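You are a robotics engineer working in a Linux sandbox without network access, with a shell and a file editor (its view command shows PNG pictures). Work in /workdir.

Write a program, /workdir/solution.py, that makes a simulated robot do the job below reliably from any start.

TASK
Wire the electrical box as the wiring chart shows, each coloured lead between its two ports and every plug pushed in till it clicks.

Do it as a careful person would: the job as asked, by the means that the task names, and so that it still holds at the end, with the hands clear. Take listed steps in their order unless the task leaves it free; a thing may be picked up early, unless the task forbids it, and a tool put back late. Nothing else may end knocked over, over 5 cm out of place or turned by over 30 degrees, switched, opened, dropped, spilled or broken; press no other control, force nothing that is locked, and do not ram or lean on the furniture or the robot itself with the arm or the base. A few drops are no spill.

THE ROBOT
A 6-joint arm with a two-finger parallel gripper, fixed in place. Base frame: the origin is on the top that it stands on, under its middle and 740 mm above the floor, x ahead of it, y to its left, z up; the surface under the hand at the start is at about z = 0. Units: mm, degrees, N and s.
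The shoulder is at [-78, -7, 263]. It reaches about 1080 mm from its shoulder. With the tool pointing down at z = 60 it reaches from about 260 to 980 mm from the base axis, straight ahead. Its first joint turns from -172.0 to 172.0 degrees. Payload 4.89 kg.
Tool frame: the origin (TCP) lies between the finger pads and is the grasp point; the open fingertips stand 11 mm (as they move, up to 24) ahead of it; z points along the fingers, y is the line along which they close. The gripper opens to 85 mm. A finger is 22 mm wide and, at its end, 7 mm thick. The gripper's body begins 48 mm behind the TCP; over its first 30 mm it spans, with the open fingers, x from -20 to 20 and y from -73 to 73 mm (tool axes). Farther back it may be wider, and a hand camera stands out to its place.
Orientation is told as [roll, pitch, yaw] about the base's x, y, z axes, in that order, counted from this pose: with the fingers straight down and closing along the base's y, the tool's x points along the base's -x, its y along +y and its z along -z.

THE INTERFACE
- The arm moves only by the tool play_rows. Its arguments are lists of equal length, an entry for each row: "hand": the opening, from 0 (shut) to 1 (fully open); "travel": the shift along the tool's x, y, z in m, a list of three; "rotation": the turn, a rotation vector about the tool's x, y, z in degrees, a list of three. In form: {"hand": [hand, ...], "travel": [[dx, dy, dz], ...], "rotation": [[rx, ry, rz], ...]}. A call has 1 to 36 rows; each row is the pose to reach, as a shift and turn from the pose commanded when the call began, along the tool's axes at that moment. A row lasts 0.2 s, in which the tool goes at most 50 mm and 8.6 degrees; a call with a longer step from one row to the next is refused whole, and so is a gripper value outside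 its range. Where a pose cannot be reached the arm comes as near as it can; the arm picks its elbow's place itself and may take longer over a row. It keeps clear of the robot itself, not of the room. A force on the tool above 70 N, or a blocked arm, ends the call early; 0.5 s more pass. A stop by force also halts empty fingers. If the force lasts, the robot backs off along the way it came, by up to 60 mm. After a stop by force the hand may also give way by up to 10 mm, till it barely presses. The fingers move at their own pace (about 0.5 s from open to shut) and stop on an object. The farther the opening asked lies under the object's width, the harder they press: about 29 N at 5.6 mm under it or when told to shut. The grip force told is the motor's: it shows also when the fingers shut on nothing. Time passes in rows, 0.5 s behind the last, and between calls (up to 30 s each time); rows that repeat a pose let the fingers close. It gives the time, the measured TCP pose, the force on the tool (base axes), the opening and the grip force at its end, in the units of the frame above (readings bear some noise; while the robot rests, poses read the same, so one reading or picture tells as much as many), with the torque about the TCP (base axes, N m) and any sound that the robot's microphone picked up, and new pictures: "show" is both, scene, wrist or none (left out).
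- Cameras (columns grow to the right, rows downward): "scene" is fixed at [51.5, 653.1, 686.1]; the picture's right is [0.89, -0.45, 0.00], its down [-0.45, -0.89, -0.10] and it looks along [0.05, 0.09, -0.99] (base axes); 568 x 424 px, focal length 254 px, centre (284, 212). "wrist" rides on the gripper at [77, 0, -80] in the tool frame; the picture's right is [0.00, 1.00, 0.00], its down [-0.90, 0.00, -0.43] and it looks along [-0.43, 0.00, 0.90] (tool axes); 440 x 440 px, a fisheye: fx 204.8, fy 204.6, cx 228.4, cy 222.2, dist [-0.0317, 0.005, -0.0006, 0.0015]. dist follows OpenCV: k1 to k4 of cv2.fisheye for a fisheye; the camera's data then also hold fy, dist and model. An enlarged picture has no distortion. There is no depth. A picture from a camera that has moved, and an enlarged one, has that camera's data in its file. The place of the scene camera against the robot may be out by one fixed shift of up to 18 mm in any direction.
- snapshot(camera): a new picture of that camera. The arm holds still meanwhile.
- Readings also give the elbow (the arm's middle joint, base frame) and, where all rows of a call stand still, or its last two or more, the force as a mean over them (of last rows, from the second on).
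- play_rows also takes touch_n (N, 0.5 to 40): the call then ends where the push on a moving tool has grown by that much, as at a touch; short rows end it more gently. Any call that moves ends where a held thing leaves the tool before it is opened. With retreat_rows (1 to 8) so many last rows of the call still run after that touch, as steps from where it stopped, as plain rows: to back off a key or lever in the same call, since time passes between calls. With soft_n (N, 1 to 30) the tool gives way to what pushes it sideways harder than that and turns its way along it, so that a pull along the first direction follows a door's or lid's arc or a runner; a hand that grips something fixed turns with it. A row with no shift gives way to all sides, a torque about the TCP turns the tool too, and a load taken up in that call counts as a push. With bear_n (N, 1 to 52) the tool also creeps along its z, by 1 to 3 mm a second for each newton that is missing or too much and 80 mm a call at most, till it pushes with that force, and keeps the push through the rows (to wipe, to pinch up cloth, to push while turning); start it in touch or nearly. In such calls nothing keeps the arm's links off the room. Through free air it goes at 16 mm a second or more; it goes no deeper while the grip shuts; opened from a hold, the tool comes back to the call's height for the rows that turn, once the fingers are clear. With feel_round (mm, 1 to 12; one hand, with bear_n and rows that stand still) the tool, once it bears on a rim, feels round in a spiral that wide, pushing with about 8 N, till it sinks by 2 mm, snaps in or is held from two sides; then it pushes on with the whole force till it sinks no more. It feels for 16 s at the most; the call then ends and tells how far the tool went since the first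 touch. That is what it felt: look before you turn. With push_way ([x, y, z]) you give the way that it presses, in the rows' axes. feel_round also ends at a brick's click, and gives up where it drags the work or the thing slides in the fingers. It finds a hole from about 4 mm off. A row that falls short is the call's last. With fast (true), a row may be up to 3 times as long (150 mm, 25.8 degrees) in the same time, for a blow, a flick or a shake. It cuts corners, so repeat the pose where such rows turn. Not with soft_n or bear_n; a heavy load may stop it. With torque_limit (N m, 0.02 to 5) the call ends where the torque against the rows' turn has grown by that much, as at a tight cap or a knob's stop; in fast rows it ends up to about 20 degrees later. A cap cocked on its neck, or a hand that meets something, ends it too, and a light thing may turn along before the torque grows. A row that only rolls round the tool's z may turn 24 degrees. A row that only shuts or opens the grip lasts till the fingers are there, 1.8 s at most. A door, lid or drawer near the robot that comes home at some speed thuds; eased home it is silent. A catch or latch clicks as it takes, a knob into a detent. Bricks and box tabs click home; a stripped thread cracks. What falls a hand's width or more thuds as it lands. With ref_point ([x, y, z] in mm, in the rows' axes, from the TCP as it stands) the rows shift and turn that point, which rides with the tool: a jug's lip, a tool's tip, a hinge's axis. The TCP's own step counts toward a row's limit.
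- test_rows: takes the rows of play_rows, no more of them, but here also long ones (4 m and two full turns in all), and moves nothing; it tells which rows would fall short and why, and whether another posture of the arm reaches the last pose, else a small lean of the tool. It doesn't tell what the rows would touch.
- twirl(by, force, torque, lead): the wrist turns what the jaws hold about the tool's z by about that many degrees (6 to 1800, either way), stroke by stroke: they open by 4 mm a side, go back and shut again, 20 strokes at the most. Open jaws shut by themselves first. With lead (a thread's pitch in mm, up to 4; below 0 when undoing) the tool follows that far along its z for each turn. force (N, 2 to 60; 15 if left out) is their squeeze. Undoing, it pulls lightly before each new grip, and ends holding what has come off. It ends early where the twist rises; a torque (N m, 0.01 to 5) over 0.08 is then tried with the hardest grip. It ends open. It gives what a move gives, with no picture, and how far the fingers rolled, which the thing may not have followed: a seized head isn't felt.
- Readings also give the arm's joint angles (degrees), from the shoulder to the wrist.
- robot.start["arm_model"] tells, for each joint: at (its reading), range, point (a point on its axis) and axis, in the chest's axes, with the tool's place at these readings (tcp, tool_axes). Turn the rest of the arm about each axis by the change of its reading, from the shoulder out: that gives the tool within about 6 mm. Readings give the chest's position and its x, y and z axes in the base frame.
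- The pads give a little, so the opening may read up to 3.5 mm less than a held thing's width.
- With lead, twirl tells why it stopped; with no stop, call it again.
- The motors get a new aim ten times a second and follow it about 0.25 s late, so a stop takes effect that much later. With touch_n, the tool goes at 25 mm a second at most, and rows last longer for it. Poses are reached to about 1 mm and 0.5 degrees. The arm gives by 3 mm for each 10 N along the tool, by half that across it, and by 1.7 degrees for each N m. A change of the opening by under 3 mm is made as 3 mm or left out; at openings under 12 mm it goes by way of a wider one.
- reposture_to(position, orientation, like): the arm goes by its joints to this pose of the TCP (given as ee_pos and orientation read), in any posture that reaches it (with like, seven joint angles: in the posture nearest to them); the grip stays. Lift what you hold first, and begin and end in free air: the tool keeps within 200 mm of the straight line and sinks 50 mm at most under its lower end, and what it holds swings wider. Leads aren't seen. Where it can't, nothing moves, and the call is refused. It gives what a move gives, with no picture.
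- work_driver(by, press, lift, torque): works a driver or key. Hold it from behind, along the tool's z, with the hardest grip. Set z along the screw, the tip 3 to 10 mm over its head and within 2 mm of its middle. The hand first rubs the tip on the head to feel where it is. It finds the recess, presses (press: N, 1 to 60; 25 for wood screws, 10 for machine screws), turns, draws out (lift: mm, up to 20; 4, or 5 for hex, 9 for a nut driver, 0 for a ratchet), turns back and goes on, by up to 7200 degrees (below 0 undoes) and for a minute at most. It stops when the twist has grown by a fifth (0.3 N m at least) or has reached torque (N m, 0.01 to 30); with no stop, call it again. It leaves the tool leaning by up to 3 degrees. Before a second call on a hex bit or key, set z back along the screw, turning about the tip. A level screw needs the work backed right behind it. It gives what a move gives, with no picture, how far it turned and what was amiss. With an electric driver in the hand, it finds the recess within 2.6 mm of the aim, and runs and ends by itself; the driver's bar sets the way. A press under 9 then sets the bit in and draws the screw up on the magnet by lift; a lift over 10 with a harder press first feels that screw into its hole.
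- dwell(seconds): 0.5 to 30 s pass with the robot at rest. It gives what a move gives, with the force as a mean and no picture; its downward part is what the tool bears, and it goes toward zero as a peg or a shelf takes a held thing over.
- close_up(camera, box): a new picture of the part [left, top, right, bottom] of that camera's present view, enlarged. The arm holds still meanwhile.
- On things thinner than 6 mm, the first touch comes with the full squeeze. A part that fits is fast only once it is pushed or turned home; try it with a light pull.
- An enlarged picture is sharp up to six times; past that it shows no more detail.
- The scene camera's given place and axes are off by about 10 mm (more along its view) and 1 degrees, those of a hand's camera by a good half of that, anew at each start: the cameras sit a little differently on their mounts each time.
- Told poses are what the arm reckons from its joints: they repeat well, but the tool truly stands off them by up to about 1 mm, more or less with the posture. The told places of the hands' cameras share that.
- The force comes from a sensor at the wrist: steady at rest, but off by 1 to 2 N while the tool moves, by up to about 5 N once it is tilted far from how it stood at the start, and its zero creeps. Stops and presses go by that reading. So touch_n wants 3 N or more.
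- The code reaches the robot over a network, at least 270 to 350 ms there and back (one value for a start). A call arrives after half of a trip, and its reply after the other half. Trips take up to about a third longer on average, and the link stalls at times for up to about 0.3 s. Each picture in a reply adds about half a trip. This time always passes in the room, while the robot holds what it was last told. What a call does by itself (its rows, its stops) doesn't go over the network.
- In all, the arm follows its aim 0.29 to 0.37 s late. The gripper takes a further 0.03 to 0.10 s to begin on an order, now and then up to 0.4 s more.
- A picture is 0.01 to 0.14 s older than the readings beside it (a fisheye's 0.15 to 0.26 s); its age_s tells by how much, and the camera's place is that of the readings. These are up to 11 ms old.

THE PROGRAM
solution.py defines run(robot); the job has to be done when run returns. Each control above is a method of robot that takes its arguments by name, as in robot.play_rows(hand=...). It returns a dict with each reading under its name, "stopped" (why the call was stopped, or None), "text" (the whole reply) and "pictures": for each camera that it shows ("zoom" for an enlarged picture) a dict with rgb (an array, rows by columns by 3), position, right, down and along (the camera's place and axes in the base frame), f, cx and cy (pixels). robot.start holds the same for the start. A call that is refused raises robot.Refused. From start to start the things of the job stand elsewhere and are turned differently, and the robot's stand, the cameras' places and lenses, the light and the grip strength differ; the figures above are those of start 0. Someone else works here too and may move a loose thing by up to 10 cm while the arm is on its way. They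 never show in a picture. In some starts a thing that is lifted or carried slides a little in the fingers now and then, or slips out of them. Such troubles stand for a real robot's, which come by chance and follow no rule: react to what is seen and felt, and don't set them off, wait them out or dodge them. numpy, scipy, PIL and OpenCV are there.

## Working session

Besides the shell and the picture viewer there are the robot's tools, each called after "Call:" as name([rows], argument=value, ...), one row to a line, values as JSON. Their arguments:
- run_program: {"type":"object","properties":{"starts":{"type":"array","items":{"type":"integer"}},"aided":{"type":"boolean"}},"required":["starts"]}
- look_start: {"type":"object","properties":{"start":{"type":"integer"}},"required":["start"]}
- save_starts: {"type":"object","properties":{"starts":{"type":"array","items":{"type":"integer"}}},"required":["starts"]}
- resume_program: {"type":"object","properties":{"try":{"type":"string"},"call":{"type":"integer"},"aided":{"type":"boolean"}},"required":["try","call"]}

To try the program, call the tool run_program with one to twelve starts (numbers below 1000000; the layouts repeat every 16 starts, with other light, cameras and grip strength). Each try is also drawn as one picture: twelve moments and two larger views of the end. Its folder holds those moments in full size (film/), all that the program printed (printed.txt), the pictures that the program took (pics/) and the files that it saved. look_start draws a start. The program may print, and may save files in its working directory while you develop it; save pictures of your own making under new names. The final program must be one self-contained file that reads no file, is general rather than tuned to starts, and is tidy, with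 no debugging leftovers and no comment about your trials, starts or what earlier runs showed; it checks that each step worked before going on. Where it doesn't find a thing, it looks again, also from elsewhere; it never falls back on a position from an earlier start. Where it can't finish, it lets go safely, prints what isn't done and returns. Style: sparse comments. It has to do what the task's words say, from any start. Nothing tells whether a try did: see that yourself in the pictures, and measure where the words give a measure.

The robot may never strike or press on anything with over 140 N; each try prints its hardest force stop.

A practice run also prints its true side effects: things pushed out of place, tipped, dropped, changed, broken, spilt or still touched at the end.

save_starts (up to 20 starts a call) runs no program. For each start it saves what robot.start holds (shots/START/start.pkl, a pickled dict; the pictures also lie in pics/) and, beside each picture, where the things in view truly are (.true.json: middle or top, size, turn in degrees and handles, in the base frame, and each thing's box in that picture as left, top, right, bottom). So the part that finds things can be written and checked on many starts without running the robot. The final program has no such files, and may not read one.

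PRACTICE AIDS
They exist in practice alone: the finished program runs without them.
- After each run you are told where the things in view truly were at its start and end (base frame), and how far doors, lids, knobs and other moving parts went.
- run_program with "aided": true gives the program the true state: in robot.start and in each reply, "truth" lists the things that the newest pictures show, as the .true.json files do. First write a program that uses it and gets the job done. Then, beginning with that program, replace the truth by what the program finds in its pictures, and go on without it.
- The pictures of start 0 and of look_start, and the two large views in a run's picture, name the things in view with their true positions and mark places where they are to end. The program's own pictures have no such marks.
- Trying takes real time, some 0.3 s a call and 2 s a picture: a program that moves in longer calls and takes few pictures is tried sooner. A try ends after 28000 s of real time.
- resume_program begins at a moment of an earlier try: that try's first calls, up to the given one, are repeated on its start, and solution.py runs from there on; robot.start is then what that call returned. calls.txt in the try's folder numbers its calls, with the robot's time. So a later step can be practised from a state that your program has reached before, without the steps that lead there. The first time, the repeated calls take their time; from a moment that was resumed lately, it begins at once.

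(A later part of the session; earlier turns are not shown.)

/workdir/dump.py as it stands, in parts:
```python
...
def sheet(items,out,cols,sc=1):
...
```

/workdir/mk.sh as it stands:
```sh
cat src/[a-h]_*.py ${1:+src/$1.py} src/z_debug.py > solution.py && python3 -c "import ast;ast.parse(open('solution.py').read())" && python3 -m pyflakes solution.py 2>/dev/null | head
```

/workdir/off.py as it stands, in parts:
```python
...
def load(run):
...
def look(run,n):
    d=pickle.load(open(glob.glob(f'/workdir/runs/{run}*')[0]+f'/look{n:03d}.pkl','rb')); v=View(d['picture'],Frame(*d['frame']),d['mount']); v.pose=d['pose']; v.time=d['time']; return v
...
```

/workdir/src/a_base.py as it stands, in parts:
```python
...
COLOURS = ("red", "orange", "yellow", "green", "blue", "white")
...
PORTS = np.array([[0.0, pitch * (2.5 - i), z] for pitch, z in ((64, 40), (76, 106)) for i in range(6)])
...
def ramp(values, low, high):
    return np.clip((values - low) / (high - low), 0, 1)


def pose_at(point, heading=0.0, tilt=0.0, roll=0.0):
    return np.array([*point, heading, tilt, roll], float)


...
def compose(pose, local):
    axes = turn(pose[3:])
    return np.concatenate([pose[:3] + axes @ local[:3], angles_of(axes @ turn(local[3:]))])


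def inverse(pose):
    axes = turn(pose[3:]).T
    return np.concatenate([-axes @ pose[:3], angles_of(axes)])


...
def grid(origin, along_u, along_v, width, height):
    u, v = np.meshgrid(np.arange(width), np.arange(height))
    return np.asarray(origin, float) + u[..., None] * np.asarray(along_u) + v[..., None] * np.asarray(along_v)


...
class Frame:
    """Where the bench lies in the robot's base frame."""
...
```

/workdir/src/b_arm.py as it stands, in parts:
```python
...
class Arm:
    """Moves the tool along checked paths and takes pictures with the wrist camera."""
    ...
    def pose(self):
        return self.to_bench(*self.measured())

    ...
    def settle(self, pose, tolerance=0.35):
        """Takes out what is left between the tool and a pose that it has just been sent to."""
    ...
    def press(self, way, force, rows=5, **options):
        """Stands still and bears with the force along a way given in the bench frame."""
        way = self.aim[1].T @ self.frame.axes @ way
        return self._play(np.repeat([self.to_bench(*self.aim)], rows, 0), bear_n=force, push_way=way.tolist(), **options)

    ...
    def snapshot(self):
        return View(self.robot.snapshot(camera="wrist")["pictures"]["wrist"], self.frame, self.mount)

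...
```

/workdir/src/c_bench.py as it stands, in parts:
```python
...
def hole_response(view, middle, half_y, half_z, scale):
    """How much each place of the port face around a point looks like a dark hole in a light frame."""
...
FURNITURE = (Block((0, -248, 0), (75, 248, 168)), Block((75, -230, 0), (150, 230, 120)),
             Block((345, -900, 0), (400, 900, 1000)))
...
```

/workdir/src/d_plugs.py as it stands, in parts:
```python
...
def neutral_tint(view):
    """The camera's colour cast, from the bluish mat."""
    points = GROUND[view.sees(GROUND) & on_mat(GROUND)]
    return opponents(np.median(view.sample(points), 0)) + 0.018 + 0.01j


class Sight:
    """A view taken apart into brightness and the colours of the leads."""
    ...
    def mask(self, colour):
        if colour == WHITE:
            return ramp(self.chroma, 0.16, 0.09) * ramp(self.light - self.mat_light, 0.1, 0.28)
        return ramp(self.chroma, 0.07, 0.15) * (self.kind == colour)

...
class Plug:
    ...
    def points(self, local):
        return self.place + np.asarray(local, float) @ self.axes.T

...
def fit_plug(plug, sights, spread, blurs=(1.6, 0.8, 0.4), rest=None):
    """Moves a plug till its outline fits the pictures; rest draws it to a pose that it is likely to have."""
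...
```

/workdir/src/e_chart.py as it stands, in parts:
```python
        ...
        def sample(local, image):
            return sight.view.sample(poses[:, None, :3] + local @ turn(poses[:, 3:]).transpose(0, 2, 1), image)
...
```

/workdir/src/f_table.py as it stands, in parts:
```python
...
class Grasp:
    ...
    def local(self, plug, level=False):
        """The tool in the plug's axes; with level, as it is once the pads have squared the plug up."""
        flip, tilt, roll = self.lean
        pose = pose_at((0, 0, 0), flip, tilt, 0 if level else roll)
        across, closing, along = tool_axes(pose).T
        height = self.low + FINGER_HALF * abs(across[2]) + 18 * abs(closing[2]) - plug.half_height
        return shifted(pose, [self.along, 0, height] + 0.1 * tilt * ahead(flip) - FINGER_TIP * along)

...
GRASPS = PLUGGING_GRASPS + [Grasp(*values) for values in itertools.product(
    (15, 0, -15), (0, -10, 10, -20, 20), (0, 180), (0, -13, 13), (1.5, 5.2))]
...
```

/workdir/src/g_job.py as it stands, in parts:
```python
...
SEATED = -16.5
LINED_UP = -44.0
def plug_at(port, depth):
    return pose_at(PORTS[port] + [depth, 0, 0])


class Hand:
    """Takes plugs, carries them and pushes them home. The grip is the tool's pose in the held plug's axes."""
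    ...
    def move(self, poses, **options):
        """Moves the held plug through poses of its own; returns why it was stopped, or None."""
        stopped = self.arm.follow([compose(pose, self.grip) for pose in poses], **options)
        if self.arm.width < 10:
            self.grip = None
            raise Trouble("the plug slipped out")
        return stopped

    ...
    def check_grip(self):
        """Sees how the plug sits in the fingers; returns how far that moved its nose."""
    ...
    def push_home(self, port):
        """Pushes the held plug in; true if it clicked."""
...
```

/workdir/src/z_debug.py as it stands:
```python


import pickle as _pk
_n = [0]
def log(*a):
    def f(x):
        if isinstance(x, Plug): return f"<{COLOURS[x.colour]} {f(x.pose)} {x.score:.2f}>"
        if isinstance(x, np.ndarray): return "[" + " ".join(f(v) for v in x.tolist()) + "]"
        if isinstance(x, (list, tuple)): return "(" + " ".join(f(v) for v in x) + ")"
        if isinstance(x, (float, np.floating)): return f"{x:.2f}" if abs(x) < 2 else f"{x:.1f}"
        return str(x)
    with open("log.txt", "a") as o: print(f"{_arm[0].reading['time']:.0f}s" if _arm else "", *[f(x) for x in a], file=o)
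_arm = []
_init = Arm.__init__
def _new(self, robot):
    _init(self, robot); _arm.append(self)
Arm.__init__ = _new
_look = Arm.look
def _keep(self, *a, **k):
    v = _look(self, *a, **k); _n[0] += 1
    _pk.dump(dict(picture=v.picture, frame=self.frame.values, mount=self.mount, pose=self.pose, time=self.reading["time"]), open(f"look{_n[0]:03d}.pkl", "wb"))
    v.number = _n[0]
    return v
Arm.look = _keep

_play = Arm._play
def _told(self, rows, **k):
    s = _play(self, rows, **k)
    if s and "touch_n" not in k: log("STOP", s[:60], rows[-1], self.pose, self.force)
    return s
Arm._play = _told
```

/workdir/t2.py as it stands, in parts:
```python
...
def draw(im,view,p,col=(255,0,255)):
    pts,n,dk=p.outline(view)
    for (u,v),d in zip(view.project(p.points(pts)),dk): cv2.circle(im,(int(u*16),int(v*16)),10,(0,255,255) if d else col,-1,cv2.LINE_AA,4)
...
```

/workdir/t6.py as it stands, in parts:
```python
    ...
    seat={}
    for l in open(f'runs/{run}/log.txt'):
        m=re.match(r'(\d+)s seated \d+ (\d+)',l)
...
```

View /workdir/v/t.png

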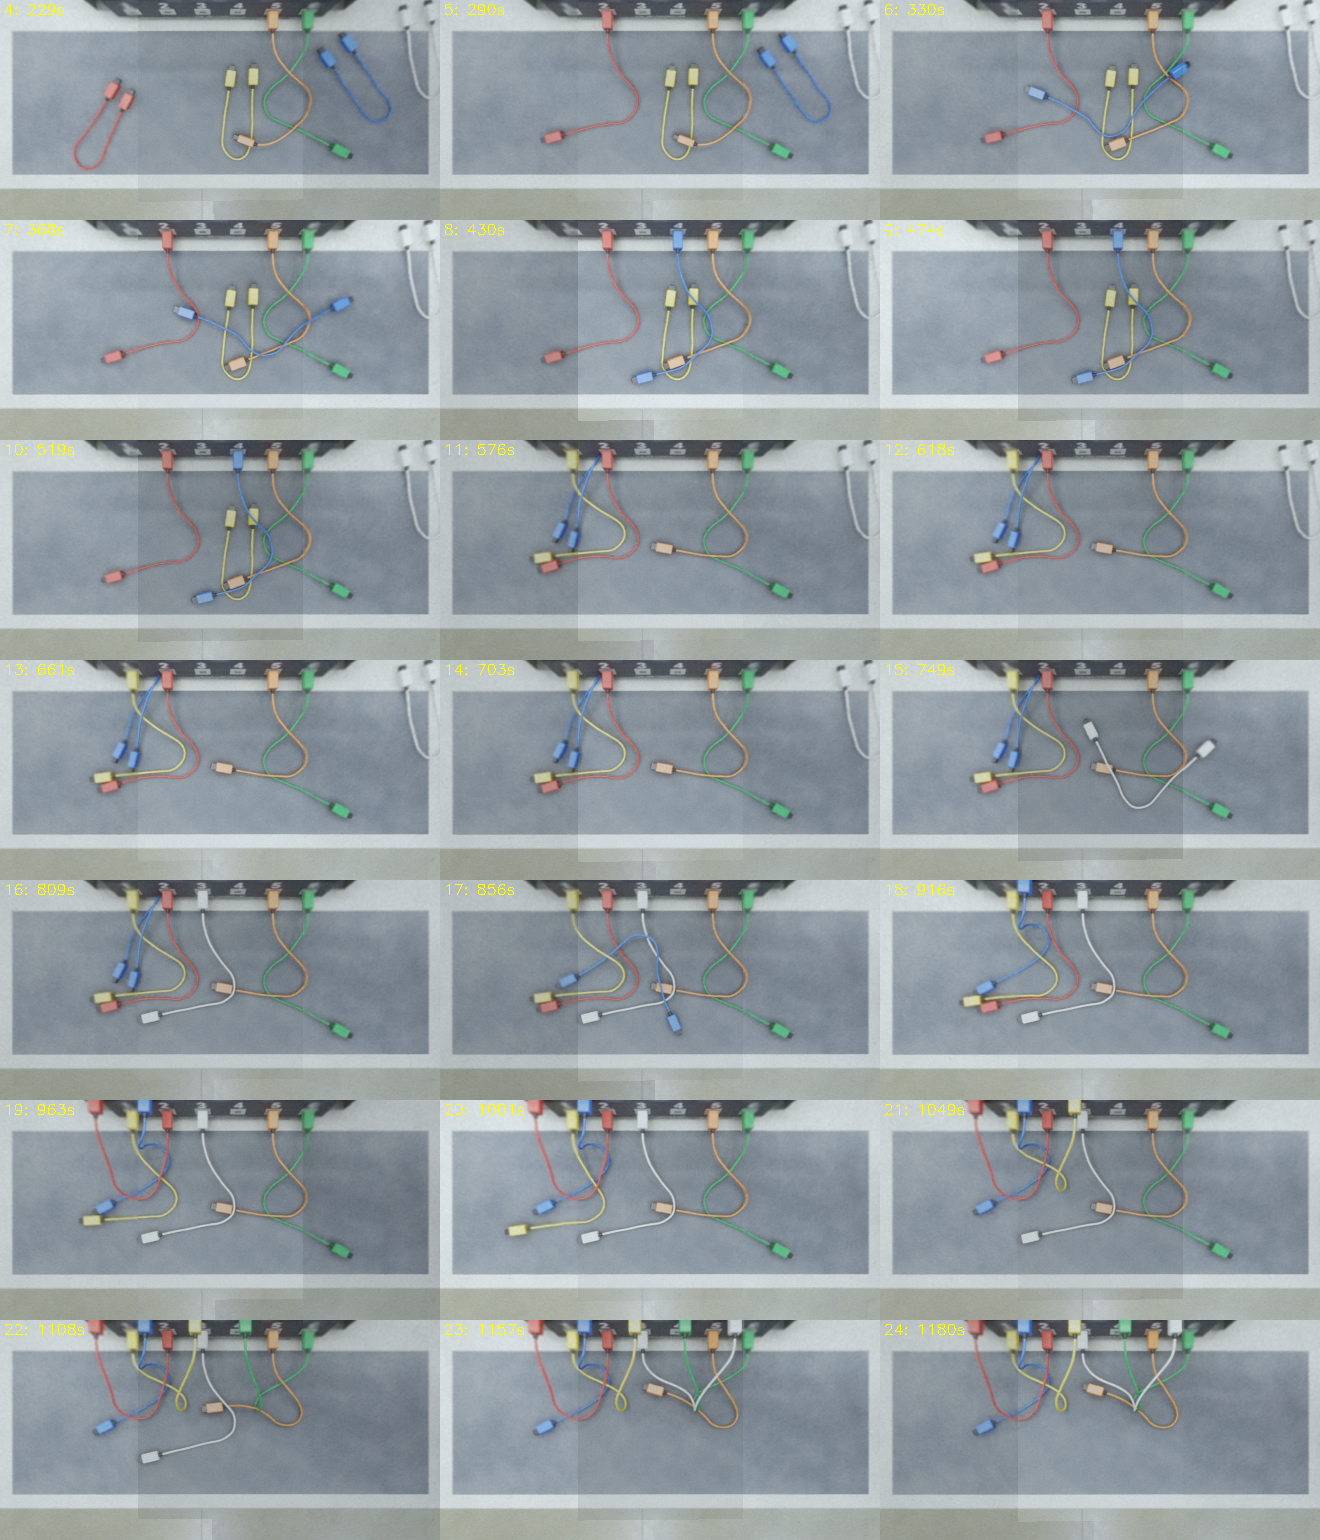

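```bash
cd /workdir && for r in 16 22; do echo == $r; awk '/SEATED/{n++} n>=6' runs/022_start$r/log.txt | grep -E "grasp|held|push|press|TROUBLE|SEATED|width" | sed -E 's/<[a-z]+ \[[^>]*> (<[^>]*>)/\1/; s/\[0.00 0.00 45.0\]//; s/heard[^"]*snap.*/SNAP/' | cut -c1-120 | grep -v -E "^[0-9]+s (width 18.[01]|press.*SNAP)" | head -60; done
```

```text
== 16
390s SEATED 4
409s grasp 63 <orange [-231.7 -33.1 8.9 93.4 3.8 -9.7] 0.49> 0.67 (0 35 0) -1.50 5.2 
415s width 17.9 [0.02 0.41 -0.63 0.03 -0.18 0.08] [2.3 -0.56 1.15]
424s held 64 [3.2 0.38 2.4 1.76 1.94 0.44] (0.45 0.44 0.45) 17.9
426s held 65 [-0.69 0.48 2.1 1.43 7.0 -0.57] (0.42 0.43 0.44) 17.9
429s held 66 [0.36 -0.26 -1.69 -0.50 -5.3 0.74] (0.45 0.43 0.45) 17.9
438s push -19.4 [2.1 0.70 3.8] 
444s SEATED 11
464s grasp 73 <blue [-268.8 48.7 7.3 126.7 0.90 -0.01] 0.44> 0.19 (0 35 0) -1.50 1.50 
470s width 17.9 [0.26 0.24 0.78 0.04 -0.20 -0.16] [1.89 -0.60 1.29]
480s held 74 [0.89 0.22 -0.52 0.40 0.34 0.08] (0.43 0.43 0.43) 17.9
488s push -19.6 [0.40 0.50 1.50] 
495s SEATED 7
514s grasp 81 <red [-277.3 173.1 7.3 112.6 1.05 -1.02] 0.47> 0.29 (0 35 0) -1.50 1.50 
520s width 17.9 [-0.31 0.47 0.28 -0.28 0.20 0.08] [2.1 -0.29 1.32]
529s held 82 [0.23 0.00 -0.16 0.77 0.29 -0.25] (0.45 0.45 0.45) 17.9
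538s push -19.3 [0.20 0.90 0.80] 
544s SEATED 6
563s grasp 89 <white [-224.4 102.1 7.1 111.8 1.08 -0.23] 0.53> 0.22 (0 29 0) -1.50 1.50 
569s width 17.9 [0.07 -0.63 0.56 0.04 0.30 -0.17] [1.74 -0.53 1.61]
578s held 90 [1.60 -0.05 -0.85 0.74 0.14 0.10] (0.53 0.54 0.55) 17.9
587s push -19.2 [0.50 0.90 2.5] 
593s SEATED 10
613s grasp 97 <yellow [-214.5 228.8 7.7 -170.8 -1.78 -2.9] 0.49> -0.41 (180 -35 0) -1.50 1.50 
619s width 2.0 [0.45 -0.46 0.58 -0.05 -0.10 0.00] [0.85 -0.81 2.6]
619s TROUBLE the fingers did not close on the plug
644s grasp 104 <yellow [-245.0 226.7 7.8 -170.8 -1.66 -2.6] 0.48> -0.41 (180 -35 0) -1.50 1.50 
650s width 18.5 [-0.80 0.59 0.48 0.03 -0.30 0.08] [-0.29 -0.66 0.80]
662s held 105 [0.38 0.23 0.24 -0.60 2.4 -0.15] (0.44 0.43 0.43) 17.9
668s push -26.4 [-1.10 1.50 1.00] 
670s held 106 [-0.01 0.08 -0.22 0.08 0.69 0.01] (0.44 0.44 0.44) 17.9
678s push -26.3 [-0.50 1.30 2.2] 
681s held 107 [0.15 -0.05 0.31 0.05 0.62 0.05] (0.44 0.44 0.44) 17.9
689s push -26.0 [0.20 0.80 1.00] 
691s held 108 [0.04 -0.14 0.60 0.09 0.15 0.05] (0.45 0.45 0.45) 17.9
699s push -26.1 [-0.20 0.50 1.90] 
701s held 109 [0.04 -0.02 -0.47 0.05 0.17 -0.07] (0.45 0.45 0.45) 17.9
709s push -25.9 [-0.80 0.70 1.20] 
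712s held 110 [-0.09 1.06 -0.07 0.01 0.36 -0.33] (0.44 0.44 0.45) 17.9
716s push -26.1 [-0.40 0.70 1.60] 
719s TROUBLE the plug did not go in
755s grasp 117 <green [-271.3 -51.1 7.2 136.1 0.78 -0.20] 0.43> 0.07 (0 35 0) -1.50 1.50 
761s width 17.9 [-0.17 -0.27 0.28 0.09 0.20 -0.33] [0.60 -0.43 1.39]
771s held 118 [1.71 -0.02 -0.29 1.20 -1.09 -0.26] (0.39 0.39 0.39) 17.9
779s push -19.2 [-0.00 1.10 1.20] 
786s SEATED 9
807s grasp 125 <yellow [-165.7 33.2 11.7 -52.6 -1.51 5.1] 0.52> -0.30 (180 -35 0) -1.50 1.50 
813s width 17.9 [0.26 0.69 -0.22 0.25 -0.20 -0.08] [0.32 0.29 1.67]
821s held 126 [0.30 0.29 -0.32 0.19 -0.00 0.27] (0.43 0.43 0.43) 17.9
827s push -18.7 [3.7 1.20 0.70] 
834s SEATED 8
== 22
484s SEATED 2
505s grasp 77 <green [-219.3 -289.7 7.2 -120.3 0.89 0.34] 0.41> 0.07 (0 35 0) -1.50 1.50 
521s held 78 [0.03 0.65 -0.34 0.24 -0.22 -0.21] (0.38 0.38 0.38) 18.0
528s push -19.1 [-2.1 0.10 0.20] 
535s SEATED 9
558s grasp 85 <white [-209.8 125.3 7.1 90.4 -0.45 -0.63] 0.48> 0.15 (180 -35 0) -1.50 5.2 
573s held 86 [-0.95 0.44 -0.43 0.27 -0.76 -0.37] (0.36 0.36 0.35) 18.0
582s push -20.2 [-2.4 1.40 -0.60] 
588s SEATED 10
616s grasp 93 <orange [-262.6 -154.5 8.0 -118.3 0.96 7.4] 0.47> 0.07 (0 35 0) -1.50 1.50 
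632s held 94 [0.25 1.01 0.11 -0.43 0.10 -0.16] (0.45 0.45 0.45) 18.0
642s push -19.4 [-1.20 1.00 0.00] 
649s SEATED 11
668s grasp 101 <blue [-270.7 -102.0 7.2 -122.8 0.95 -0.48] 0.41> 0.09 (0 35 0) -1.50 1.50 
684s held 102 [-0.76 0.31 0.18 -1.36 0.51 -0.60] (0.42 0.41 0.42) 18.0
693s push -19.5 [-2.2 -0.20 0.10] 
700s SEATED 7
723s grasp 109 <red [-173.9 -44.6 7.3 -83.5 0.78 0.07] 0.44> 0.07 (0 35 0) -1.50 1.50 
738s held 110 [-1.23 0.42 2.0 -0.64 6.7 -0.02] (0.42 0.39 0.42) 18.0
740s held 111 [0.88 0.35 -2.9 0.42 -6.6 0.28] (0.47 0.47 0.47) 18.0
742s held 112 [-1.20 -0.82 2.0 -2.9 5.6 -0.15] (0.42 0.39 0.39) 18.0
751s push -27.3 [-2.7 0.20 -0.80] 
753s held 113 [0.52 -0.27 -1.76 -0.32 -5.9 -0.38] (0.44 0.44 0.44) 18.0
755s held 114 [-0.59 0.09 1.84 -0.13 5.8 0.23] (0.43 0.41 0.42) 18.0
758s held 115 [0.32 -0.12 -1.70 -0.22 -5.8 -0.57] (0.44 0.44 0.44) 18.0
766s push -26.0 [-2.5 -1.00 0.00] 
769s held 116 [-0.64 -0.12 1.70 0.87 5.6 -0.10] (0.42 0.41 0.41) 18.0
771s held 117 [0.46 0.26 -0.76 -0.61 -5.6 -0.10] (0.42 0.42 0.42) 18.0
773s held 118 [-0.68 -0.03 1.80 0.47 3.9 -0.11] (0.42 0.43 0.43) 18.0
782s push -27.1 [-2.7 -0.60 -0.10] 
784s held 119 [0.61 -0.17 -0.01 -0.33 -3.2 -0.39] (0.41 0.41 0.40) 18.0
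792s push -26.4 [-3.3 -0.40 -0.90] 
794s held 120 [-1.11 -0.16 1.53 -0.38 8.1 -0.08] (0.38 0.39 0.40) 18.0
797s held 121 [0.40 1.03 -3.1 -0.02 -8.7 0.48] (0.45 0.44 0.44) 18.0
799s held 122 [-0.07 0.99 1.77 -0.16 6.0 0.35] (0.41 0.41 0.41) 18.0
808s push -27.0 [-3.2 0.50 -0.20] 
810s held 123 [-0.30 0.99 -1.11 0.14 -6.1 -0.19] (0.44 0.44 0.44) 18.0
812s held 124 [0.65 -0.75 1.25 1.30 5.7 0.10] (0.42 0.42 0.42) 18.0
815s held 125 [-0.37 -0.78 -1.46 -0.25 -5.7 0.34] (0.44 0.44 0.44) 18.0
824s push -18.8 [1.30 -0.80 -0.80] 
830s SEATED 6
849s grasp 132 <yellow [-269.2 58.6 10.7 -120.6 -1.04 7.0] 0.44> 0.07 (0 35 0) -1.50 1.50 
866s held 133 [-0.61 0.47 -0.31 -1.36 0.84 -0.07] (0.47 0.47 0.47) 18.0
871s push -19.2 [-0.80 0.40 -0.30] 
878s SEATED 8
```

```bash
cd /workdir && cat dump.py t2.py | head -50; grep -n -i "feel" runs/*/solution.py exp*.py 2>/dev/null | cut -c1-150 | head -5; python3 - <<'EOF'
from off import *
from dump import sheet
sheet([(f'{r[-2:]}:{n}',look(r,n).rgb) for r,ns in (('022_start16',(104,105,110,126)),('022_start22',(109,110,111,125))) for n in ns],'v/t.png',4,0.8)
EOF
```

```text
import sys,pickle,cv2,numpy as np
def dump(run,names,out,cols,sc=1):
    d=pickle.load(open(f'runs/{run}/data.pkl','rb'))
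    return [(f'{run[4:]} {n}',d['pics'][n]['rgb']) for n in (names or d['pics']) if n in d['pics']]
def sheet(items,out,cols,sc=1):
    ims=[]
    for n,im in items:
        im=cv2.resize(im[...,::-1].copy(),None,fx=sc,fy=sc,interpolation=cv2.INTER_CUBIC if sc>1 else cv2.INTER_AREA)
        cv2.putText(im,n,(3,14),0,0.5,(0,255,255),1); ims.append(im)
    H=max(i.shape[0] for i in ims);W=max(i.shape[1] for i in ims)
    ims=[cv2.copyMakeBorder(i,0,H-i.shape[0],0,W-i.shape[1],0) for i in ims]
    while len(ims)%cols: ims.append(ims[0]*0)
    cv2.imwrite(out,np.vstack([np.hstack(ims[i:i+cols]) for i in range(0,len(ims),cols)]))
if __name__=='__main__':
    it=[]
    for r in ['011_start16','011_start17','011_start18']: it+=dump(r,['s0','s1','s2'],0,0)
    print(it[0][1].shape)
    sheet(it,'v/t.png',3,0.8)
from off import *
from dump import sheet
import time
def draw(im,view,p,col=(255,0,255)):
    pts,n,dk=p.outline(view)
    for (u,v),d in zip(view.project(p.points(pts)),dk): cv2.circle(im,(int(u*16),int(v*16)),10,(0,255,255) if d else col,-1,cv2.LINE_AA,4)
if __name__=='__main__':
  items=[]
  for r in RUNS:
    d=load(r); tint=neutral_tint(d['V']['s1'])
    t0=time.time(); good=[];bad=[];wh=[]
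    for k,(lo,hi) in dict(s0=(110,450),s1=(-150,150),s2=(-450,-110)).items():
        S=Sight(d['V'][k],tint); im=S.view.rgb.copy()
        for c in range(6):
            for p in find_plugs(S,c,(-335,lo),(35,hi)):
                ts=[t for t in d['T'] if t[0]==COLOURS[c] and np.linalg.norm(t[1]-p.place)<8]
                if ts: good.append([*(p.place-ts[0][1])[:2],wrap(p.heading-ts[0][2]),p.score,p.match,-p.other])
                else: (wh if c==5 else bad).append((c,*p.pose[[0,1,3]].round().astype(int).tolist(),round(p.score,2),round(float(p.match),2),round(p.other,2)))
                draw(im,S.view,p)
        items.append((r[4:]+k,im))
    g=np.array(good)
    print(r,len(g),'/',len(d['T']),'err',np.abs(g[:,:3]).max(0),'min score,match',g[:,3:].min(0),round(time.time()-t0,1),'\n   bad',bad,'\n   white',wh)
  sheet([(n,im[220:440,40:300]) for n,im in items[2::3]],'v/t.png',4,1.5)
```

View /workdir/v/t.png

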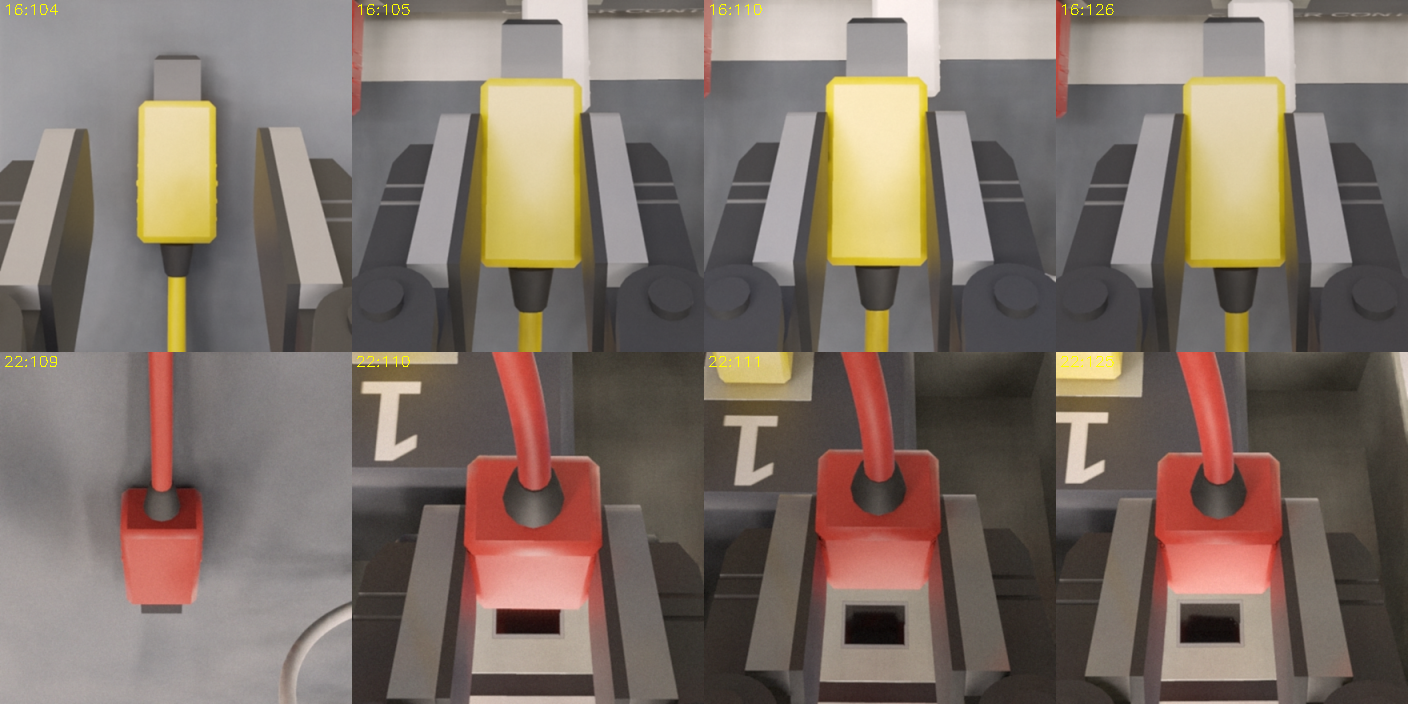

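```bash
cd /workdir && awk '$2>659 && $2<669' runs/022_start16/calls.txt; awk '$2>735 && $2<752' runs/022_start22/calls.txt; python3 - <<'EOF'
import pickle,numpy as np
for r,n in (('022_start16',105),('022_start22',110)):
    d=pickle.load(open(f'/workdir/runs/{r}/look{n:03d}.pkl','rb')); print(d['frame'].tolist(),d['mount'].tolist(),d['pose'],d['time'])
s=pickle.load(open('/workdir/shots/0/start.pkl','rb')); print(s.keys())
EOF
```

```text
405 660.4 s play_rows
406 661.9 s play_rows
407 662.2 s close_up
408 664.3 s play_rows
409 665.8 s play_rows
410 668.3 s play_rows
439 736.0 s play_rows
440 737.7 s play_rows
441 738.1 s close_up
442 740.0 s play_rows
443 740.4 s close_up
444 742.3 s play_rows
445 742.6 s close_up
446 744.5 s play_rows
447 746.1 s play_rows
448 747.7 s play_rows
449 750.9 s play_rows
[219.98781447208546, 599.9320449320126, 0.6565261477162995, -0.055442252829994265] [1.5478408775676333, 1.1141395026941896, 2.0621134397898517, 0.39576327379700543, -0.31234466175086334, 0.3775523948435428] [-5.54248185e+01  3.82143411e+01  1.25543474e+02  1.79998514e+02
 -3.47000408e+01  8.22143906e-02] 661.9
[649.1008358308388, 168.85739584816403, 0.8215493153198774, 89.99956969836869] [0.013828375248985713, -4.289470470049853, 0.35666318403955805, -0.39432121252836344, -0.2141167705935184, -0.13459332936619706] [-5.52588235e+01  1.90100421e+02  1.25978451e+02  5.76449281e-02
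  3.49000409e+01  8.20151740e-02] 737.7
dict_keys(['stopped', 'text', 'time', 'ee_pos', 'orientation', 'ft_force', 'torque', 'grip_width', 'gripper_force', 'joint angles', 'elbow', 'chest position', 'chest axes', 'pictures', 'arm_model'])
```

```bash
cd /workdir && python3 - <<'EOF'
import pickle,numpy as np
s=pickle.load(open('/workdir/shots/0/start.pkl','rb'))
am={k:np.array(v).tolist() for k,v in s['arm_model'].items() if k in('point','axis','tcp','range')}
open('src/y_resume.py','w').write(f'''
def resumed(robot, frame, mount):
    class R:
        def __getattr__(self, k): return getattr(robot, k)
    r = R(); r.start = dict(robot.start)
    r.start["pictures"] = robot.snapshot(camera="wrist")["pictures"]
    if "ee_pos" not in r.start: r.start.update({{k: v for k, v in robot.dwell(seconds=0.5).items() if k != "pictures"}})
    r.start["arm_model"] = {am}
    r.start["chest position"] = {list(map(float,s['chest position']))}
    arm = Arm(r); arm.frame = Frame(*frame); arm.mount = np.array(mount); arm.solids = list(FURNITURE)
    return arm
''')
open('src/x_feel.py','w').write(open('src/y_resume.py').read()+'''
def run(robot):
    if robot.start["time"] < 700:
        arm = resumed(robot, [219.98781447208546, 599.9320449320126, 0.6565261477162995, -0.055442252829994265], [1.5478408775676333, 1.1141395026941896, 2.0621134397898517, 0.39576327379700543, -0.31234466175086334, 0.3775523948435428]); port, c = 8, 2
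    else:
        arm = resumed(robot, [649.1008358308388, 168.85739584816403, 0.8215493153198774, 89.99956969836869], [0.013828375248985713, -4.289470470049853, 0.35666318403955805, -0.39432121252836344, -0.2141167705935184, -0.13459332936619706]); port, c = 6, 0
    arm.opening = 0
    hand = Hand(arm, 0j); hand.held = Plug(c, plug_at(port, LINED_UP)); hand.grip = compose(inverse(plug_at(port, LINED_UP)), arm.pose)
    hand.check_grip()
    near = plug_at(port, -34); hand.move([near], step=8, rest=2); arm.settle(compose(near, hand.grip))
    print(hand.push_home(port), hand.plug_pose, arm.force)
    print(arm.reading["text"])
    arm.press([1, 0, 0], 28, feel_round=4)
    print(arm.reading["text"], hand.plug_pose)
    hand.check_grip()
    print(hand.plug_pose)
''')
EOF
sh mk.sh x_feel
```

```text
(no output)
```

Call:
resume_program(try="022_start16", call=406)

```text
start 16: the program ran to its end; ended at 678 s after 8 calls; force stops 0; side effects: eb yellow lead a is still touched; picture: runs/023_start16/film.png
truly, at the start (base frame, mm): green lead middle [96.0, 807.0, 3.0]; green plug middle [192.0, 818.0, 7.0], turned -82.0 degrees; green plug middle [199.0, 766.0, 7.0], turned -82.0 degrees; red lead middle [-41.0, 712.0, 3.0]; red plug middle [39.0, 783.0, 7.0], turned -62.0 degrees; red plug middle [63.0, 737.0, 7.0], turned -62.0 degrees; orange lead middle [72.0, 682.0, 3.0]; orange plug middle [174.0, 715.0, 7.0], turned -86.0 degrees; orange plug middle [178.0, 663.0, 7.0], turned -86.0 degrees; yellow lead middle [83.0, 548.0, 3.0]; yellow plug middle [189.0, 553.0, 7.0], turned -102.0 degrees; yellow plug middle [179.0, 502.0, 7.0], turned -102.0 degrees; blue lead middle [32.0, 446.0, 3.0]; blue plug middle [139.0, 457.0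, 7.0], turned -98.0 degrees; blue plug middle [131.0, 406.0, 7.0], turned -98.0 degrees; white lead middle [-32.0, 356.0, 3.0]
truly, at the end (base frame, mm): green lead middle [52.0, 449.0, 12.0]; green plug middle [209.0, 440.0, 40.0], turned -90.0 degrees; red lead middle [113.0, 752.0, 50.0]; red plug middle [209.0, 790.0, 106.0], turned -90.0 degrees; red plug middle [209.0, 696.0, 40.0], turned -90.0 degrees; orange lead middle [121.0, 445.0, 52.0]; orange plug middle [209.0, 410.0, 107.0], turned -91.0 degrees; orange plug middle [209.0, 504.0, 40.0], turned -90.0 degrees; yellow lead middle [116.0, 696.0, 86.0]; yellow plug middle [205.0, 638.0, 108.0], turned 91.0 degrees; yellow plug middle [209.0, 760.0, 40.0], turned -90.0 degrees; blue lead middle [117.0, 648.0, 50.0]; blue plug middle [209.0, 714.0, 106.0], turned -90.0 degrees; blue plug middle [209.0, 568.0, 40.0], turned -90.0 degrees; white lead middle [129.0, 547.0, 47.0]; white plug middle [209.0, 486.0, 106.0], turned -90.0 degrees
False [-2.62226097e+01  3.79773391e+01  1.05855882e+02  8.74703763e-02
 -2.13311190e-01  1.19403991e-01] [-1.10038654  0.3989354   1.1       ]
time: 670.3
ee_pos: [182.8, 637.5, 126.7]
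orientation: [-0.4, 32.6, -179.6]
ft_force: [-1.1, 0.4, 1.1]
torque: [-0.14, 0.19, -0.03]
grip_width: 17.9
gripper_force: 42.7
joint angles: [78.5, 36.7, 0.0, 100.3, 145.1, 121.7, -104.3]
elbow: [103.9, 249.9, 604.0]
joints allow a turn about the tool's z of: [280.0, -70.0]
chest position: [0.1, -0.1, 262.9]
chest axes: [[1.0, -0.0001, 0.0], [0.0001, 1.0, 0.0], [0.0, 0.0, 1.0]]
stopped in row 8: the force on the tool changed by as much as was asked; the commanded pose now lies on the row's line, as far along as the tool got
time: 677.2
ee_pos: [191.0, 637.0, 130.6]
orientation: [-1.2, 29.5, -179.4]
ft_force: [-1.1, 2.1, 1.0]
mean force: [-10.56, 1.17, 2.65]
torque: [-0.47, 0.02, -0.05]
grip_width: 17.9
gripper_force: 42.7
joint angles: [76.7, 35.5, 0.0, 100.8, 145.4, 118.2, -106.5]
elbow: [109.7, 242.0, 608.9]
joints allow a turn about the tool's z of: [280.0, -60.0]
the tool went since the first touch: [8.2, -0.3, 3.7]
chest position: [0.1, -0.1, 262.9]
chest axes: [[1.0, -0.0002, 0.0], [0.0002, 1.0, 0.0], [0.0, 0.0, 1.0]]
stopped in row 5: it sank and bears again, or is held from two sides; the commanded pose is now the measured one [-19.13872793  37.8311426  109.19659563   0.67547863  -3.315402
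   0.79560979]
[-19.8586479   37.87046658 107.2109755    0.79840594  -5.1688517
   1.27465033]
```

Call:
resume_program(try="022_start22", call=440)

```text
start 22: the program ran to its end; ended at 762 s after 6 calls; force stops 0; side effects: eb red lead b is still touched; picture: runs/024_start22/film.png
truly, at the start (base frame, mm): green lead middle [309.0, 60.0, 3.0]; green plug middle [318.0, 167.0, 7.0], turned -19.0 degrees; green plug middle [367.0, 150.0, 7.0], turned -19.0 degrees; red lead middle [494.0, -37.0, 3.0]; red plug middle [425.0, 46.0, 7.0], turned 26.0 degrees; red plug middle [472.0, 68.0, 7.0], turned 26.0 degrees; orange lead middle [582.0, 17.0, 3.0]; orange plug middle [592.0, 123.0, 7.0], turned -19.0 degrees; orange plug middle [641.0, 106.0, 7.0], turned -19.0 degrees; yellow lead middle [741.0, -22.0, 3.0]; yellow plug middle [704.0, 78.0, 7.0], turned 6.0 degrees; yellow plug middle [755.0, 84.0, 7.0], turned 6.0 degrees; blue lead middle [889.0, -39.0, 3.0]; blue plug middle [825.0, 47.0, 7.0], turned 23.0 degrees; blue plug middle [873.0, 67.0, 7.0], turned 23.0 degrees; white lead middle [888.0, 58.0, 4.0]
truly, at the end (base frame, mm): green lead middle [753.0, 65.0, 60.0]; green plug middle [688.0, 159.0, 106.0], turned 0.0 degrees; green plug middle [810.0, 159.0, 40.0], turned 0.0 degrees; red lead middle [501.0, 65.0, 62.0]; red plug middle [554.0, 159.0, 40.0], turned 0.0 degrees; red plug middle [461.0, 153.0, 110.0], turned 4.0 degrees; orange lead middle [780.0, 61.0, 66.0]; orange plug middle [746.0, 159.0, 40.0], turned 0.0 degrees; yellow lead middle [488.0, 4.0, 12.0]; yellow plug middle [490.0, 159.0, 40.0], turned 0.0 degrees; yellow plug middle [597.0, -104.0, 7.0], turned -121.0 degrees; blue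 lead middle [597.0, 78.0, 45.0]; blue plug middle [682.0, 159.0, 40.0], turned 0.0 degrees; blue plug middle [536.0, 159.0, 106.0], turned 1.0 degrees; white lead middle [698.0, 75.0, 54.0]; white plug middle [764.0, 159.0, 107.0], turned 0.0 degrees
False [-2.71201651e+01  1.89579872e+02  1.06233351e+02  1.85219095e-01
 -4.60600186e-02 -2.40279835e-02] [-2.80000225  0.29997897  0.1       ]
time: 743.0
ee_pos: [459.8, 133.8, 126.6]
orientation: [-0.3, -28.2, 93.8]
ft_force: [-0.3, -2.8, 0.1]
torque: [0.17, -0.14, -0.12]
grip_width: 18.0
gripper_force: 25.0
joint angles: [-16.5, 9.0, 0.0, 137.1, 135.9, 63.6, -112.6]
elbow: [126.1, -11.9, 683.2]
joints allow a turn about the tool's z of: [280.0, -60.0]
chest position: [0.0, 0.1, 262.9]
chest axes: [[1.0, 0.0001, 0.0], [-0.0001, 1.0, 0.0], [0.0, 0.0, 1.0]]
stopped in row 7: the force on the tool changed by as much as was asked; the commanded pose now lies on the row's line, as far along as the tool got
time: 761.4
ee_pos: [462.0, 143.2, 134.0]
orientation: [1.4, -19.6, 93.2]
ft_force: [0.1, -3.5, -0.3]
mean force: [-0.26, -11.45, 0.67]
torque: [0.28, -0.06, -0.03]
grip_width: 18.0
gripper_force: 24.8
joint angles: [-10.1, 7.8, 0.0, 134.8, 136.6, 71.3, -104.5]
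elbow: [117.9, -3.0, 684.1]
joints allow a turn about the tool's z of: [280.0, -70.0]
the tool went since the first touch: [2.6, 9.3, 7.2]
chest position: [0.0, 0.1, 262.9]
chest axes: [[1.0, 0.0001, 0.0], [-0.0001, 1.0, 0.0], [0.0, 0.0, 1.0]]
stopped in row 5: it sank and bears again, or is held from two sides; the commanded pose is now the measured one [-20.76029804 187.75005494 112.66762254   0.19927495  -8.72103464
   1.03484803]
[-21.88390022 187.73891736 111.13841322   2.50784316 -10.92114088
   0.48151364]
```

```bash
cd /workdir && cat > t8.py <<'EOF'
from off import *
from dump import sheet
from t2 import draw
items=[]
for run,n,c,port in (('022_start22',110,0,6),('022_start22',111,0,6),('022_start22',112,0,6),('022_start16',105,2,8),('022_start16',64,1,11),('022_start16',65,1,11)):
    v=look(run,n); S=Sight(v,neutral_tint(look(run,12)))
    grip=GRASPS[0 if abs(v.pose[3])<90 else 16].local(Plug(0,pose_at((0,0,7))),True)
    e=compose(v.pose,inverse(grip))
    res=[]
    for tilt in (-9,-6,-3,0,3,6,9):
        f=fit_plug(Plug(c,e+[0,0,0,0,tilt,0]),[S],(1.5,0.5,1.5,0.5,0,0.5),(2,1,0.5,0.3))
        res.append(f)
    print(run,n,[f'{f.score:.3f}/{(f.points([26,0,0])-Plug(0,e).points([26,0,0]))[2]:.1f}' for f in res])
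    if n in(110,64):
      for k in (1,3,5):
        im=v.rgb.copy(); draw(im,v,res[k],(0,255,0)); items.append((f'{n} {res[k].pose[4]:.0f}',im))
sheet(items,'v/t.png',3,1)
EOF
python3 t8.py
```

```text
022_start22 110 ['0.319/-6.5', '0.347/-4.4', '0.362/-2.4', '0.386/-0.5', '0.349/2.5', '0.409/5.0', '0.350/5.2']
022_start22 111 ['0.344/-6.6', '0.346/-4.7', '0.375/-0.6', '0.468/-0.7', '0.334/-1.1', '0.219/-3.5', '0.362/6.7']
022_start22 112 ['0.320/-6.7', '0.352/-4.4', '0.365/-2.6', '0.392/-0.8', '0.333/3.2', '0.437/4.0', '0.334/4.4']
022_start16 105 ['0.421/-4.5', '0.427/-3.8', '0.427/-2.5', '0.424/-1.0', '0.435/1.5', '0.403/2.8', '0.397/4.4']
022_start16 64 ['0.328/-7.2', '0.337/-5.4', '0.357/-3.9', '0.393/-0.4', '0.403/-0.6', '0.368/2.4', '0.349/5.4']
022_start16 65 ['0.324/-7.1', '0.333/-5.7', '0.354/-4.1', '0.335/-0.4', '0.363/0.6', '0.371/3.0', '0.434/4.6']
```

View /workdir/v/t.png

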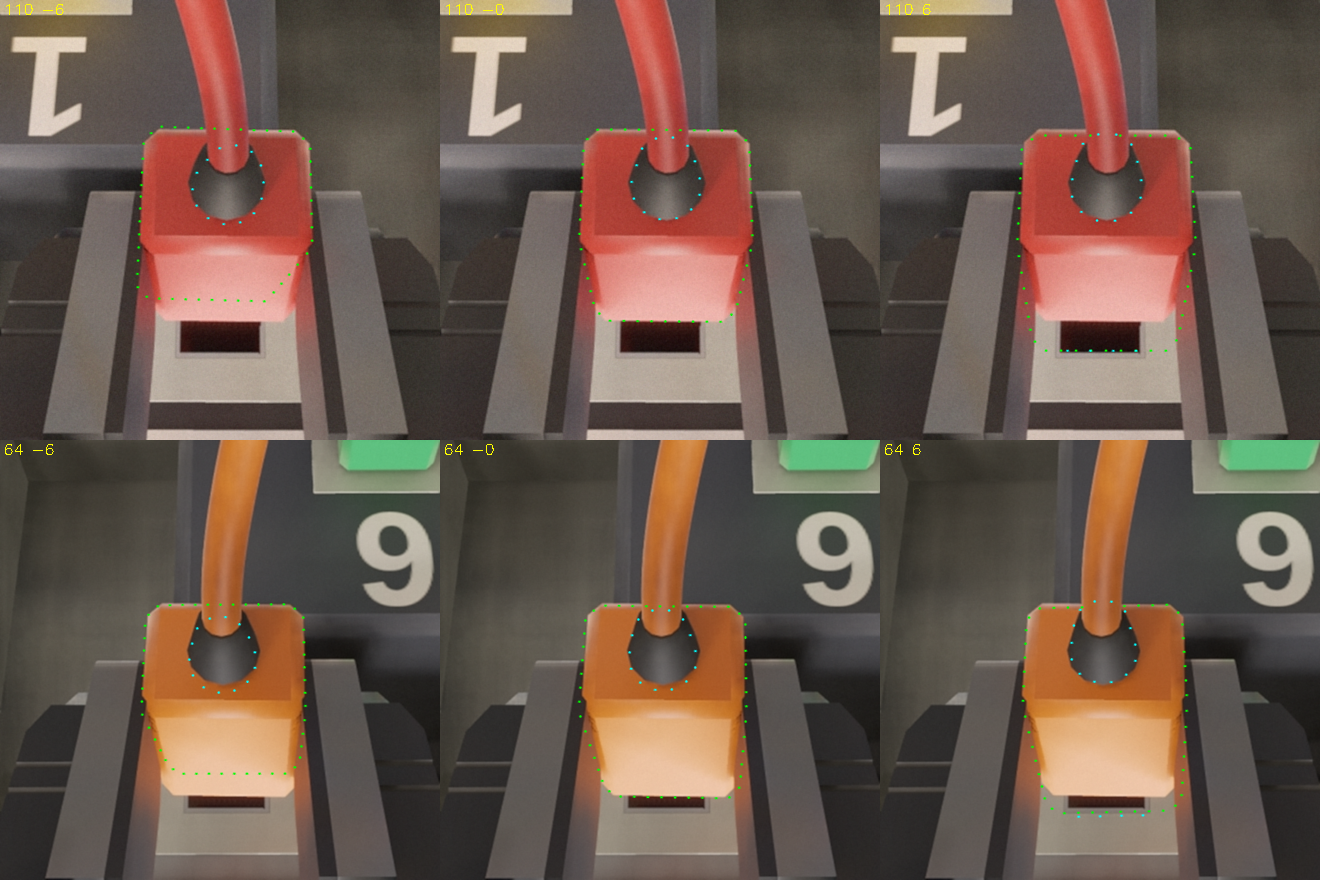

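```bash
cd /workdir && cat > t9.py <<'EOF'
from off import *
import re,sys
W=np.array([1,6,4,11,0,8,5,9,3,7,2,10]).reshape(6,2)
def held(run):
    c=None;out=[];first=False
    for l in open(f'runs/{run}/log.txt'):
        m=re.match(r'\d+s next <(\w+)',l)
        if m: c=COLOURS.index(m[1]); first=True
        m=re.match(r'\d+s held (\d+)',l)
        if m and first: out.append((int(m[1]),c)); first=False
    return out
if __name__=='__main__':
  rows=[]
  for run in ('022_start22','022_start16','022_start23','021_start18','021_start21'):
    tint=neutral_tint(look(run,12))
    for n,c in held(run):
        v=look(run,n)
        if abs(v.pose[3])>90 or c==5: continue
        S=Sight(v,tint); p90=np.percentile(S.light,90)
        sel=(S.kind==c)&(S.chroma>0.15)
        rows.append((run[-2:],n,c,np.percentile(S.light[sel]-p90,[1,5,10,20,30,50]).round(2)))
  for r in rows[::2]: print(*r)
EOF
python3 t9.py
```

```text
22 16 0 [-1.94 -1.34 -1.24 -1.15 -0.69 -0.37]
22 32 4 [-1.65 -1.22 -0.76 -0.55 -0.43 -0.3 ]
22 62 1 [-1.42 -1.35 -1.27 -0.66 -0.4  -0.22]
22 94 1 [-1.03 -0.44 -0.28 -0.16 -0.11 -0.01]
22 110 0 [-1.57 -1.07 -0.9  -0.3  -0.19 -0.11]
16 24 4 [-1.42 -0.86 -0.74 -0.54 -0.48 -0.36]
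16 40 0 [-1.46 -1.4  -1.35 -1.29 -0.82 -0.37]
16 56 1 [-1.49 -1.38 -0.93 -0.56 -0.37 -0.23]
16 74 4 [-1.02 -0.47 -0.35 -0.22 -0.17 -0.1 ]
16 118 3 [-0.63 -0.44 -0.36 -0.32 -0.27 -0.18]
23 32 0 [-1.54 -1.4  -1.3  -0.78 -0.55 -0.29]
23 48 2 [-1.46 -0.94 -0.76 -0.45 -0.27 -0.16]
23 64 3 [-0.71 -0.48 -0.42 -0.28 -0.25 -0.17]
23 80 4 [-1.07 -0.61 -0.48 -0.3  -0.24 -0.18]
23 96 0 [-1.69 -1.09 -0.62 -0.34 -0.15 -0.06]
18 22 1 [-1.41 -1.35 -1.2  -0.48 -0.29 -0.15]
18 34 3 [-1.55 -0.93 -0.78 -0.73 -0.67 -0.56]
18 62 0 [-1.76 -0.72 -0.49 -0.24 -0.15 -0.09]
18 85 3 [-0.73 -0.47 -0.42 -0.35 -0.31 -0.22]
18 117 4 [-1.24 -0.47 -0.33 -0.2  -0.15 -0.08]
21 22 0 [-1.59 -0.91 -0.69 -0.51 -0.36 -0.27]
21 40 4 [-1.45 -1.   -0.61 -0.47 -0.36 -0.28]
21 52 4 [-0.96 -0.45 -0.33 -0.19 -0.14 -0.07]
21 75 2 [-1.24 -0.68 -0.44 -0.16 -0.1  -0.03]
21 92 0 [-1.59 -1.05 -0.54 -0.36 -0.32 -0.13]
```

```bash
cd /workdir && cat > t10.py <<'EOF'
from t9 import *
for run,n,c in (('022_start22',110,0),('022_start22',112,0),('022_start22',116,0),('022_start16',64,1),('022_start16',65,1),('021_start18',34,3),('022_start22',32,4)):
    v=look(run,n); S=Sight(v,neutral_tint(look(run,12)))
    S.chroma*=ramp(S.light-np.percentile(S.light,90),-1.15,-0.85)
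    grip=GRASPS[0].local(Plug(0,pose_at((0,0,7))),True)
    e=compose(v.pose,inverse(grip)); res=[]
    for tilt in (-6,-3,0,3,6,9):
        res.append(fit_plug(Plug(c,e+[0,0,0,0,tilt,0]),[S],(1.5,0.5,1.5,0.5,0,0.5),(2,1,0.5,0.3)))
    print(run,n,[f'{f.score:.3f}/{(f.points([26,0,0])-Plug(0,e).points([26,0,0]))[2]:.1f}' for f in res])
EOF
python3 t10.py
```

```text
022_start22 110 ['0.352/-4.5', '0.312/-0.0', '0.422/0.3', '0.368/0.6', '0.365/4.9', '0.348/6.1']
022_start22 112 ['0.348/-4.5', '0.305/-0.2', '0.426/-0.1', '0.360/0.3', '0.382/4.1', '0.321/4.7']
022_start22 116 ['0.361/-4.5', '0.317/-0.7', '0.432/-0.1', '0.363/1.6', '0.405/4.3', '0.336/6.2']
022_start16 64 ['0.370/-5.4', '0.350/-3.6', '0.394/-0.5', '0.422/-0.4', '0.371/2.4', '0.343/5.0']
022_start16 65 ['0.334/-5.8', '0.374/-4.0', '0.351/-1.0', '0.371/0.6', '0.381/2.6', '0.427/4.3']
021_start18 34 ['0.413/-3.7', '0.366/-3.4', '0.253/-3.4', '0.270/1.5', '0.217/1.4', '0.212/0.2']
022_start22 32 ['0.341/-8.6', '0.329/-4.3', '0.470/-4.4', '0.365/-4.6', '0.360/0.5', '0.298/-0.3']
```

```bash
cd /workdir && cat > t11.py <<'EOF'
from t9 import *
from dump import sheet
col={p:c for c in range(6) for p in W[c]}
pres=[];gone=[];items=[]
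for run in ('022_start16','022_start19','022_start22','022_start23'):
    tint=neutral_tint(look(run,12))
    L=[l.split() for l in open(f'runs/{run}/log.txt') if ' inspect ' in l]
    for i,l in enumerate(L):
        if (i//2)%3!=2 and i<len(L)-2: continue
        v=look(run,int(l[2])); S=Sight(v,tint); seated=set(map(int,l[3:]))
        if run.endswith('19') and int(l[0][:-1])>560: seated.discard(3)
        for p in np.flatnonzero((1,-1)[i%2]*PORTS[:,1]>0):
            f=fit_plug(Plug(col[p],plug_at(p,SEATED)),[S],(3,0.4,0.3,0,0,0),(2.5,1.5,0.7))
            f=fit_plug(Plug(col[p],plug_at(p,SEATED)),[S],(3,0.4,0,0,0,0),(2.5,1.5,0.7))
            h=hole_response(v,PORTS[p],2,2,4)[0].max()
            top=v.sample(f.points(grid([-12,-5,7],[4,0,0],[0,5,0],7,3)),S.mask(col[p])).mean()
            (pres if p in seated else gone).append((int(run[-2:]),p,col[p],f.pose[0]-SEATED,f.score,h,top))
        if i>=len(L)-2: items.append((run,v.rgb))
pres=np.array(pres);gone=np.array(gone)
for name,a in (('present',pres),('empty',gone)):
    for w in (0,1):
        b=a[(a[:,2]==5)==w]; print(name,'white' if w else 'col',len(b)); print(np.percentile(b[:,3:],[0,5,50,95,100],axis=0).T)
for r in (16,19,22,23): print(r,[f'{np.median(pres[(pres[:,0]==r)&(pres[:,1]==p),3]):.1f}' for p in range(12) if ((pres[:,0]==r)&(pres[:,1]==p)).any()])
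sheet(items[:4],'v/t.png',4,0.8)
EOF
python3 t11.py
```

```text
present col 126
[[-1.97  0.71  2.17  4.06  4.76]
 [ 0.21  0.3   0.38  0.45  0.49]
 [-0.4  -0.3   0.02  0.41  0.51]
 [ 0.21  0.82  1.    1.    1.  ]]
present white 21
[[ 0.86  1.23  1.51  3.    3.4 ]
 [ 0.45  0.45  0.52  0.54  0.54]
 [-0.32 -0.31 -0.28 -0.16 -0.15]
 [ 0.96  0.97  1.    1.    1.  ]]
empty col 94
[[-11.23 -10.38  -8.46  -5.54  -2.28]
 [  0.06   0.07   0.09   0.12   0.13]
 [  0.42   0.47   0.99   0.99   1.  ]
 [  0.     0.     0.     0.07   0.19]]
empty white 23
[[-8.14 -7.9  -7.09 -3.36 -2.9 ]
 [ 0.23  0.24  0.28  0.31  0.31]
 [ 0.98  0.98  0.99  0.99  0.99]
 [ 0.    0.    0.    0.19  0.2 ]]
16 ['2.3', '1.9', '1.3', '1.8', '2.5', '2.2', '4.1', '1.4', '4.1', '1.8', '2.2', '3.3']
19 ['2.2', '1.9', '1.5', '3.0', '3.5', '2.2', '3.5', '2.4', '-1.7', '0.2', '1.3']
22 ['2.6', '2.9', '1.6', '2.1', '1.8', '2.1', '3.6', '2.5', '1.0', '1.1', '3.2', '4.1']
23 ['2.0', '1.5', '1.3', '1.6', '2.3', '2.4', '3.5', '2.6', '1.2', '-0.1', '2.6', '2.2']
```

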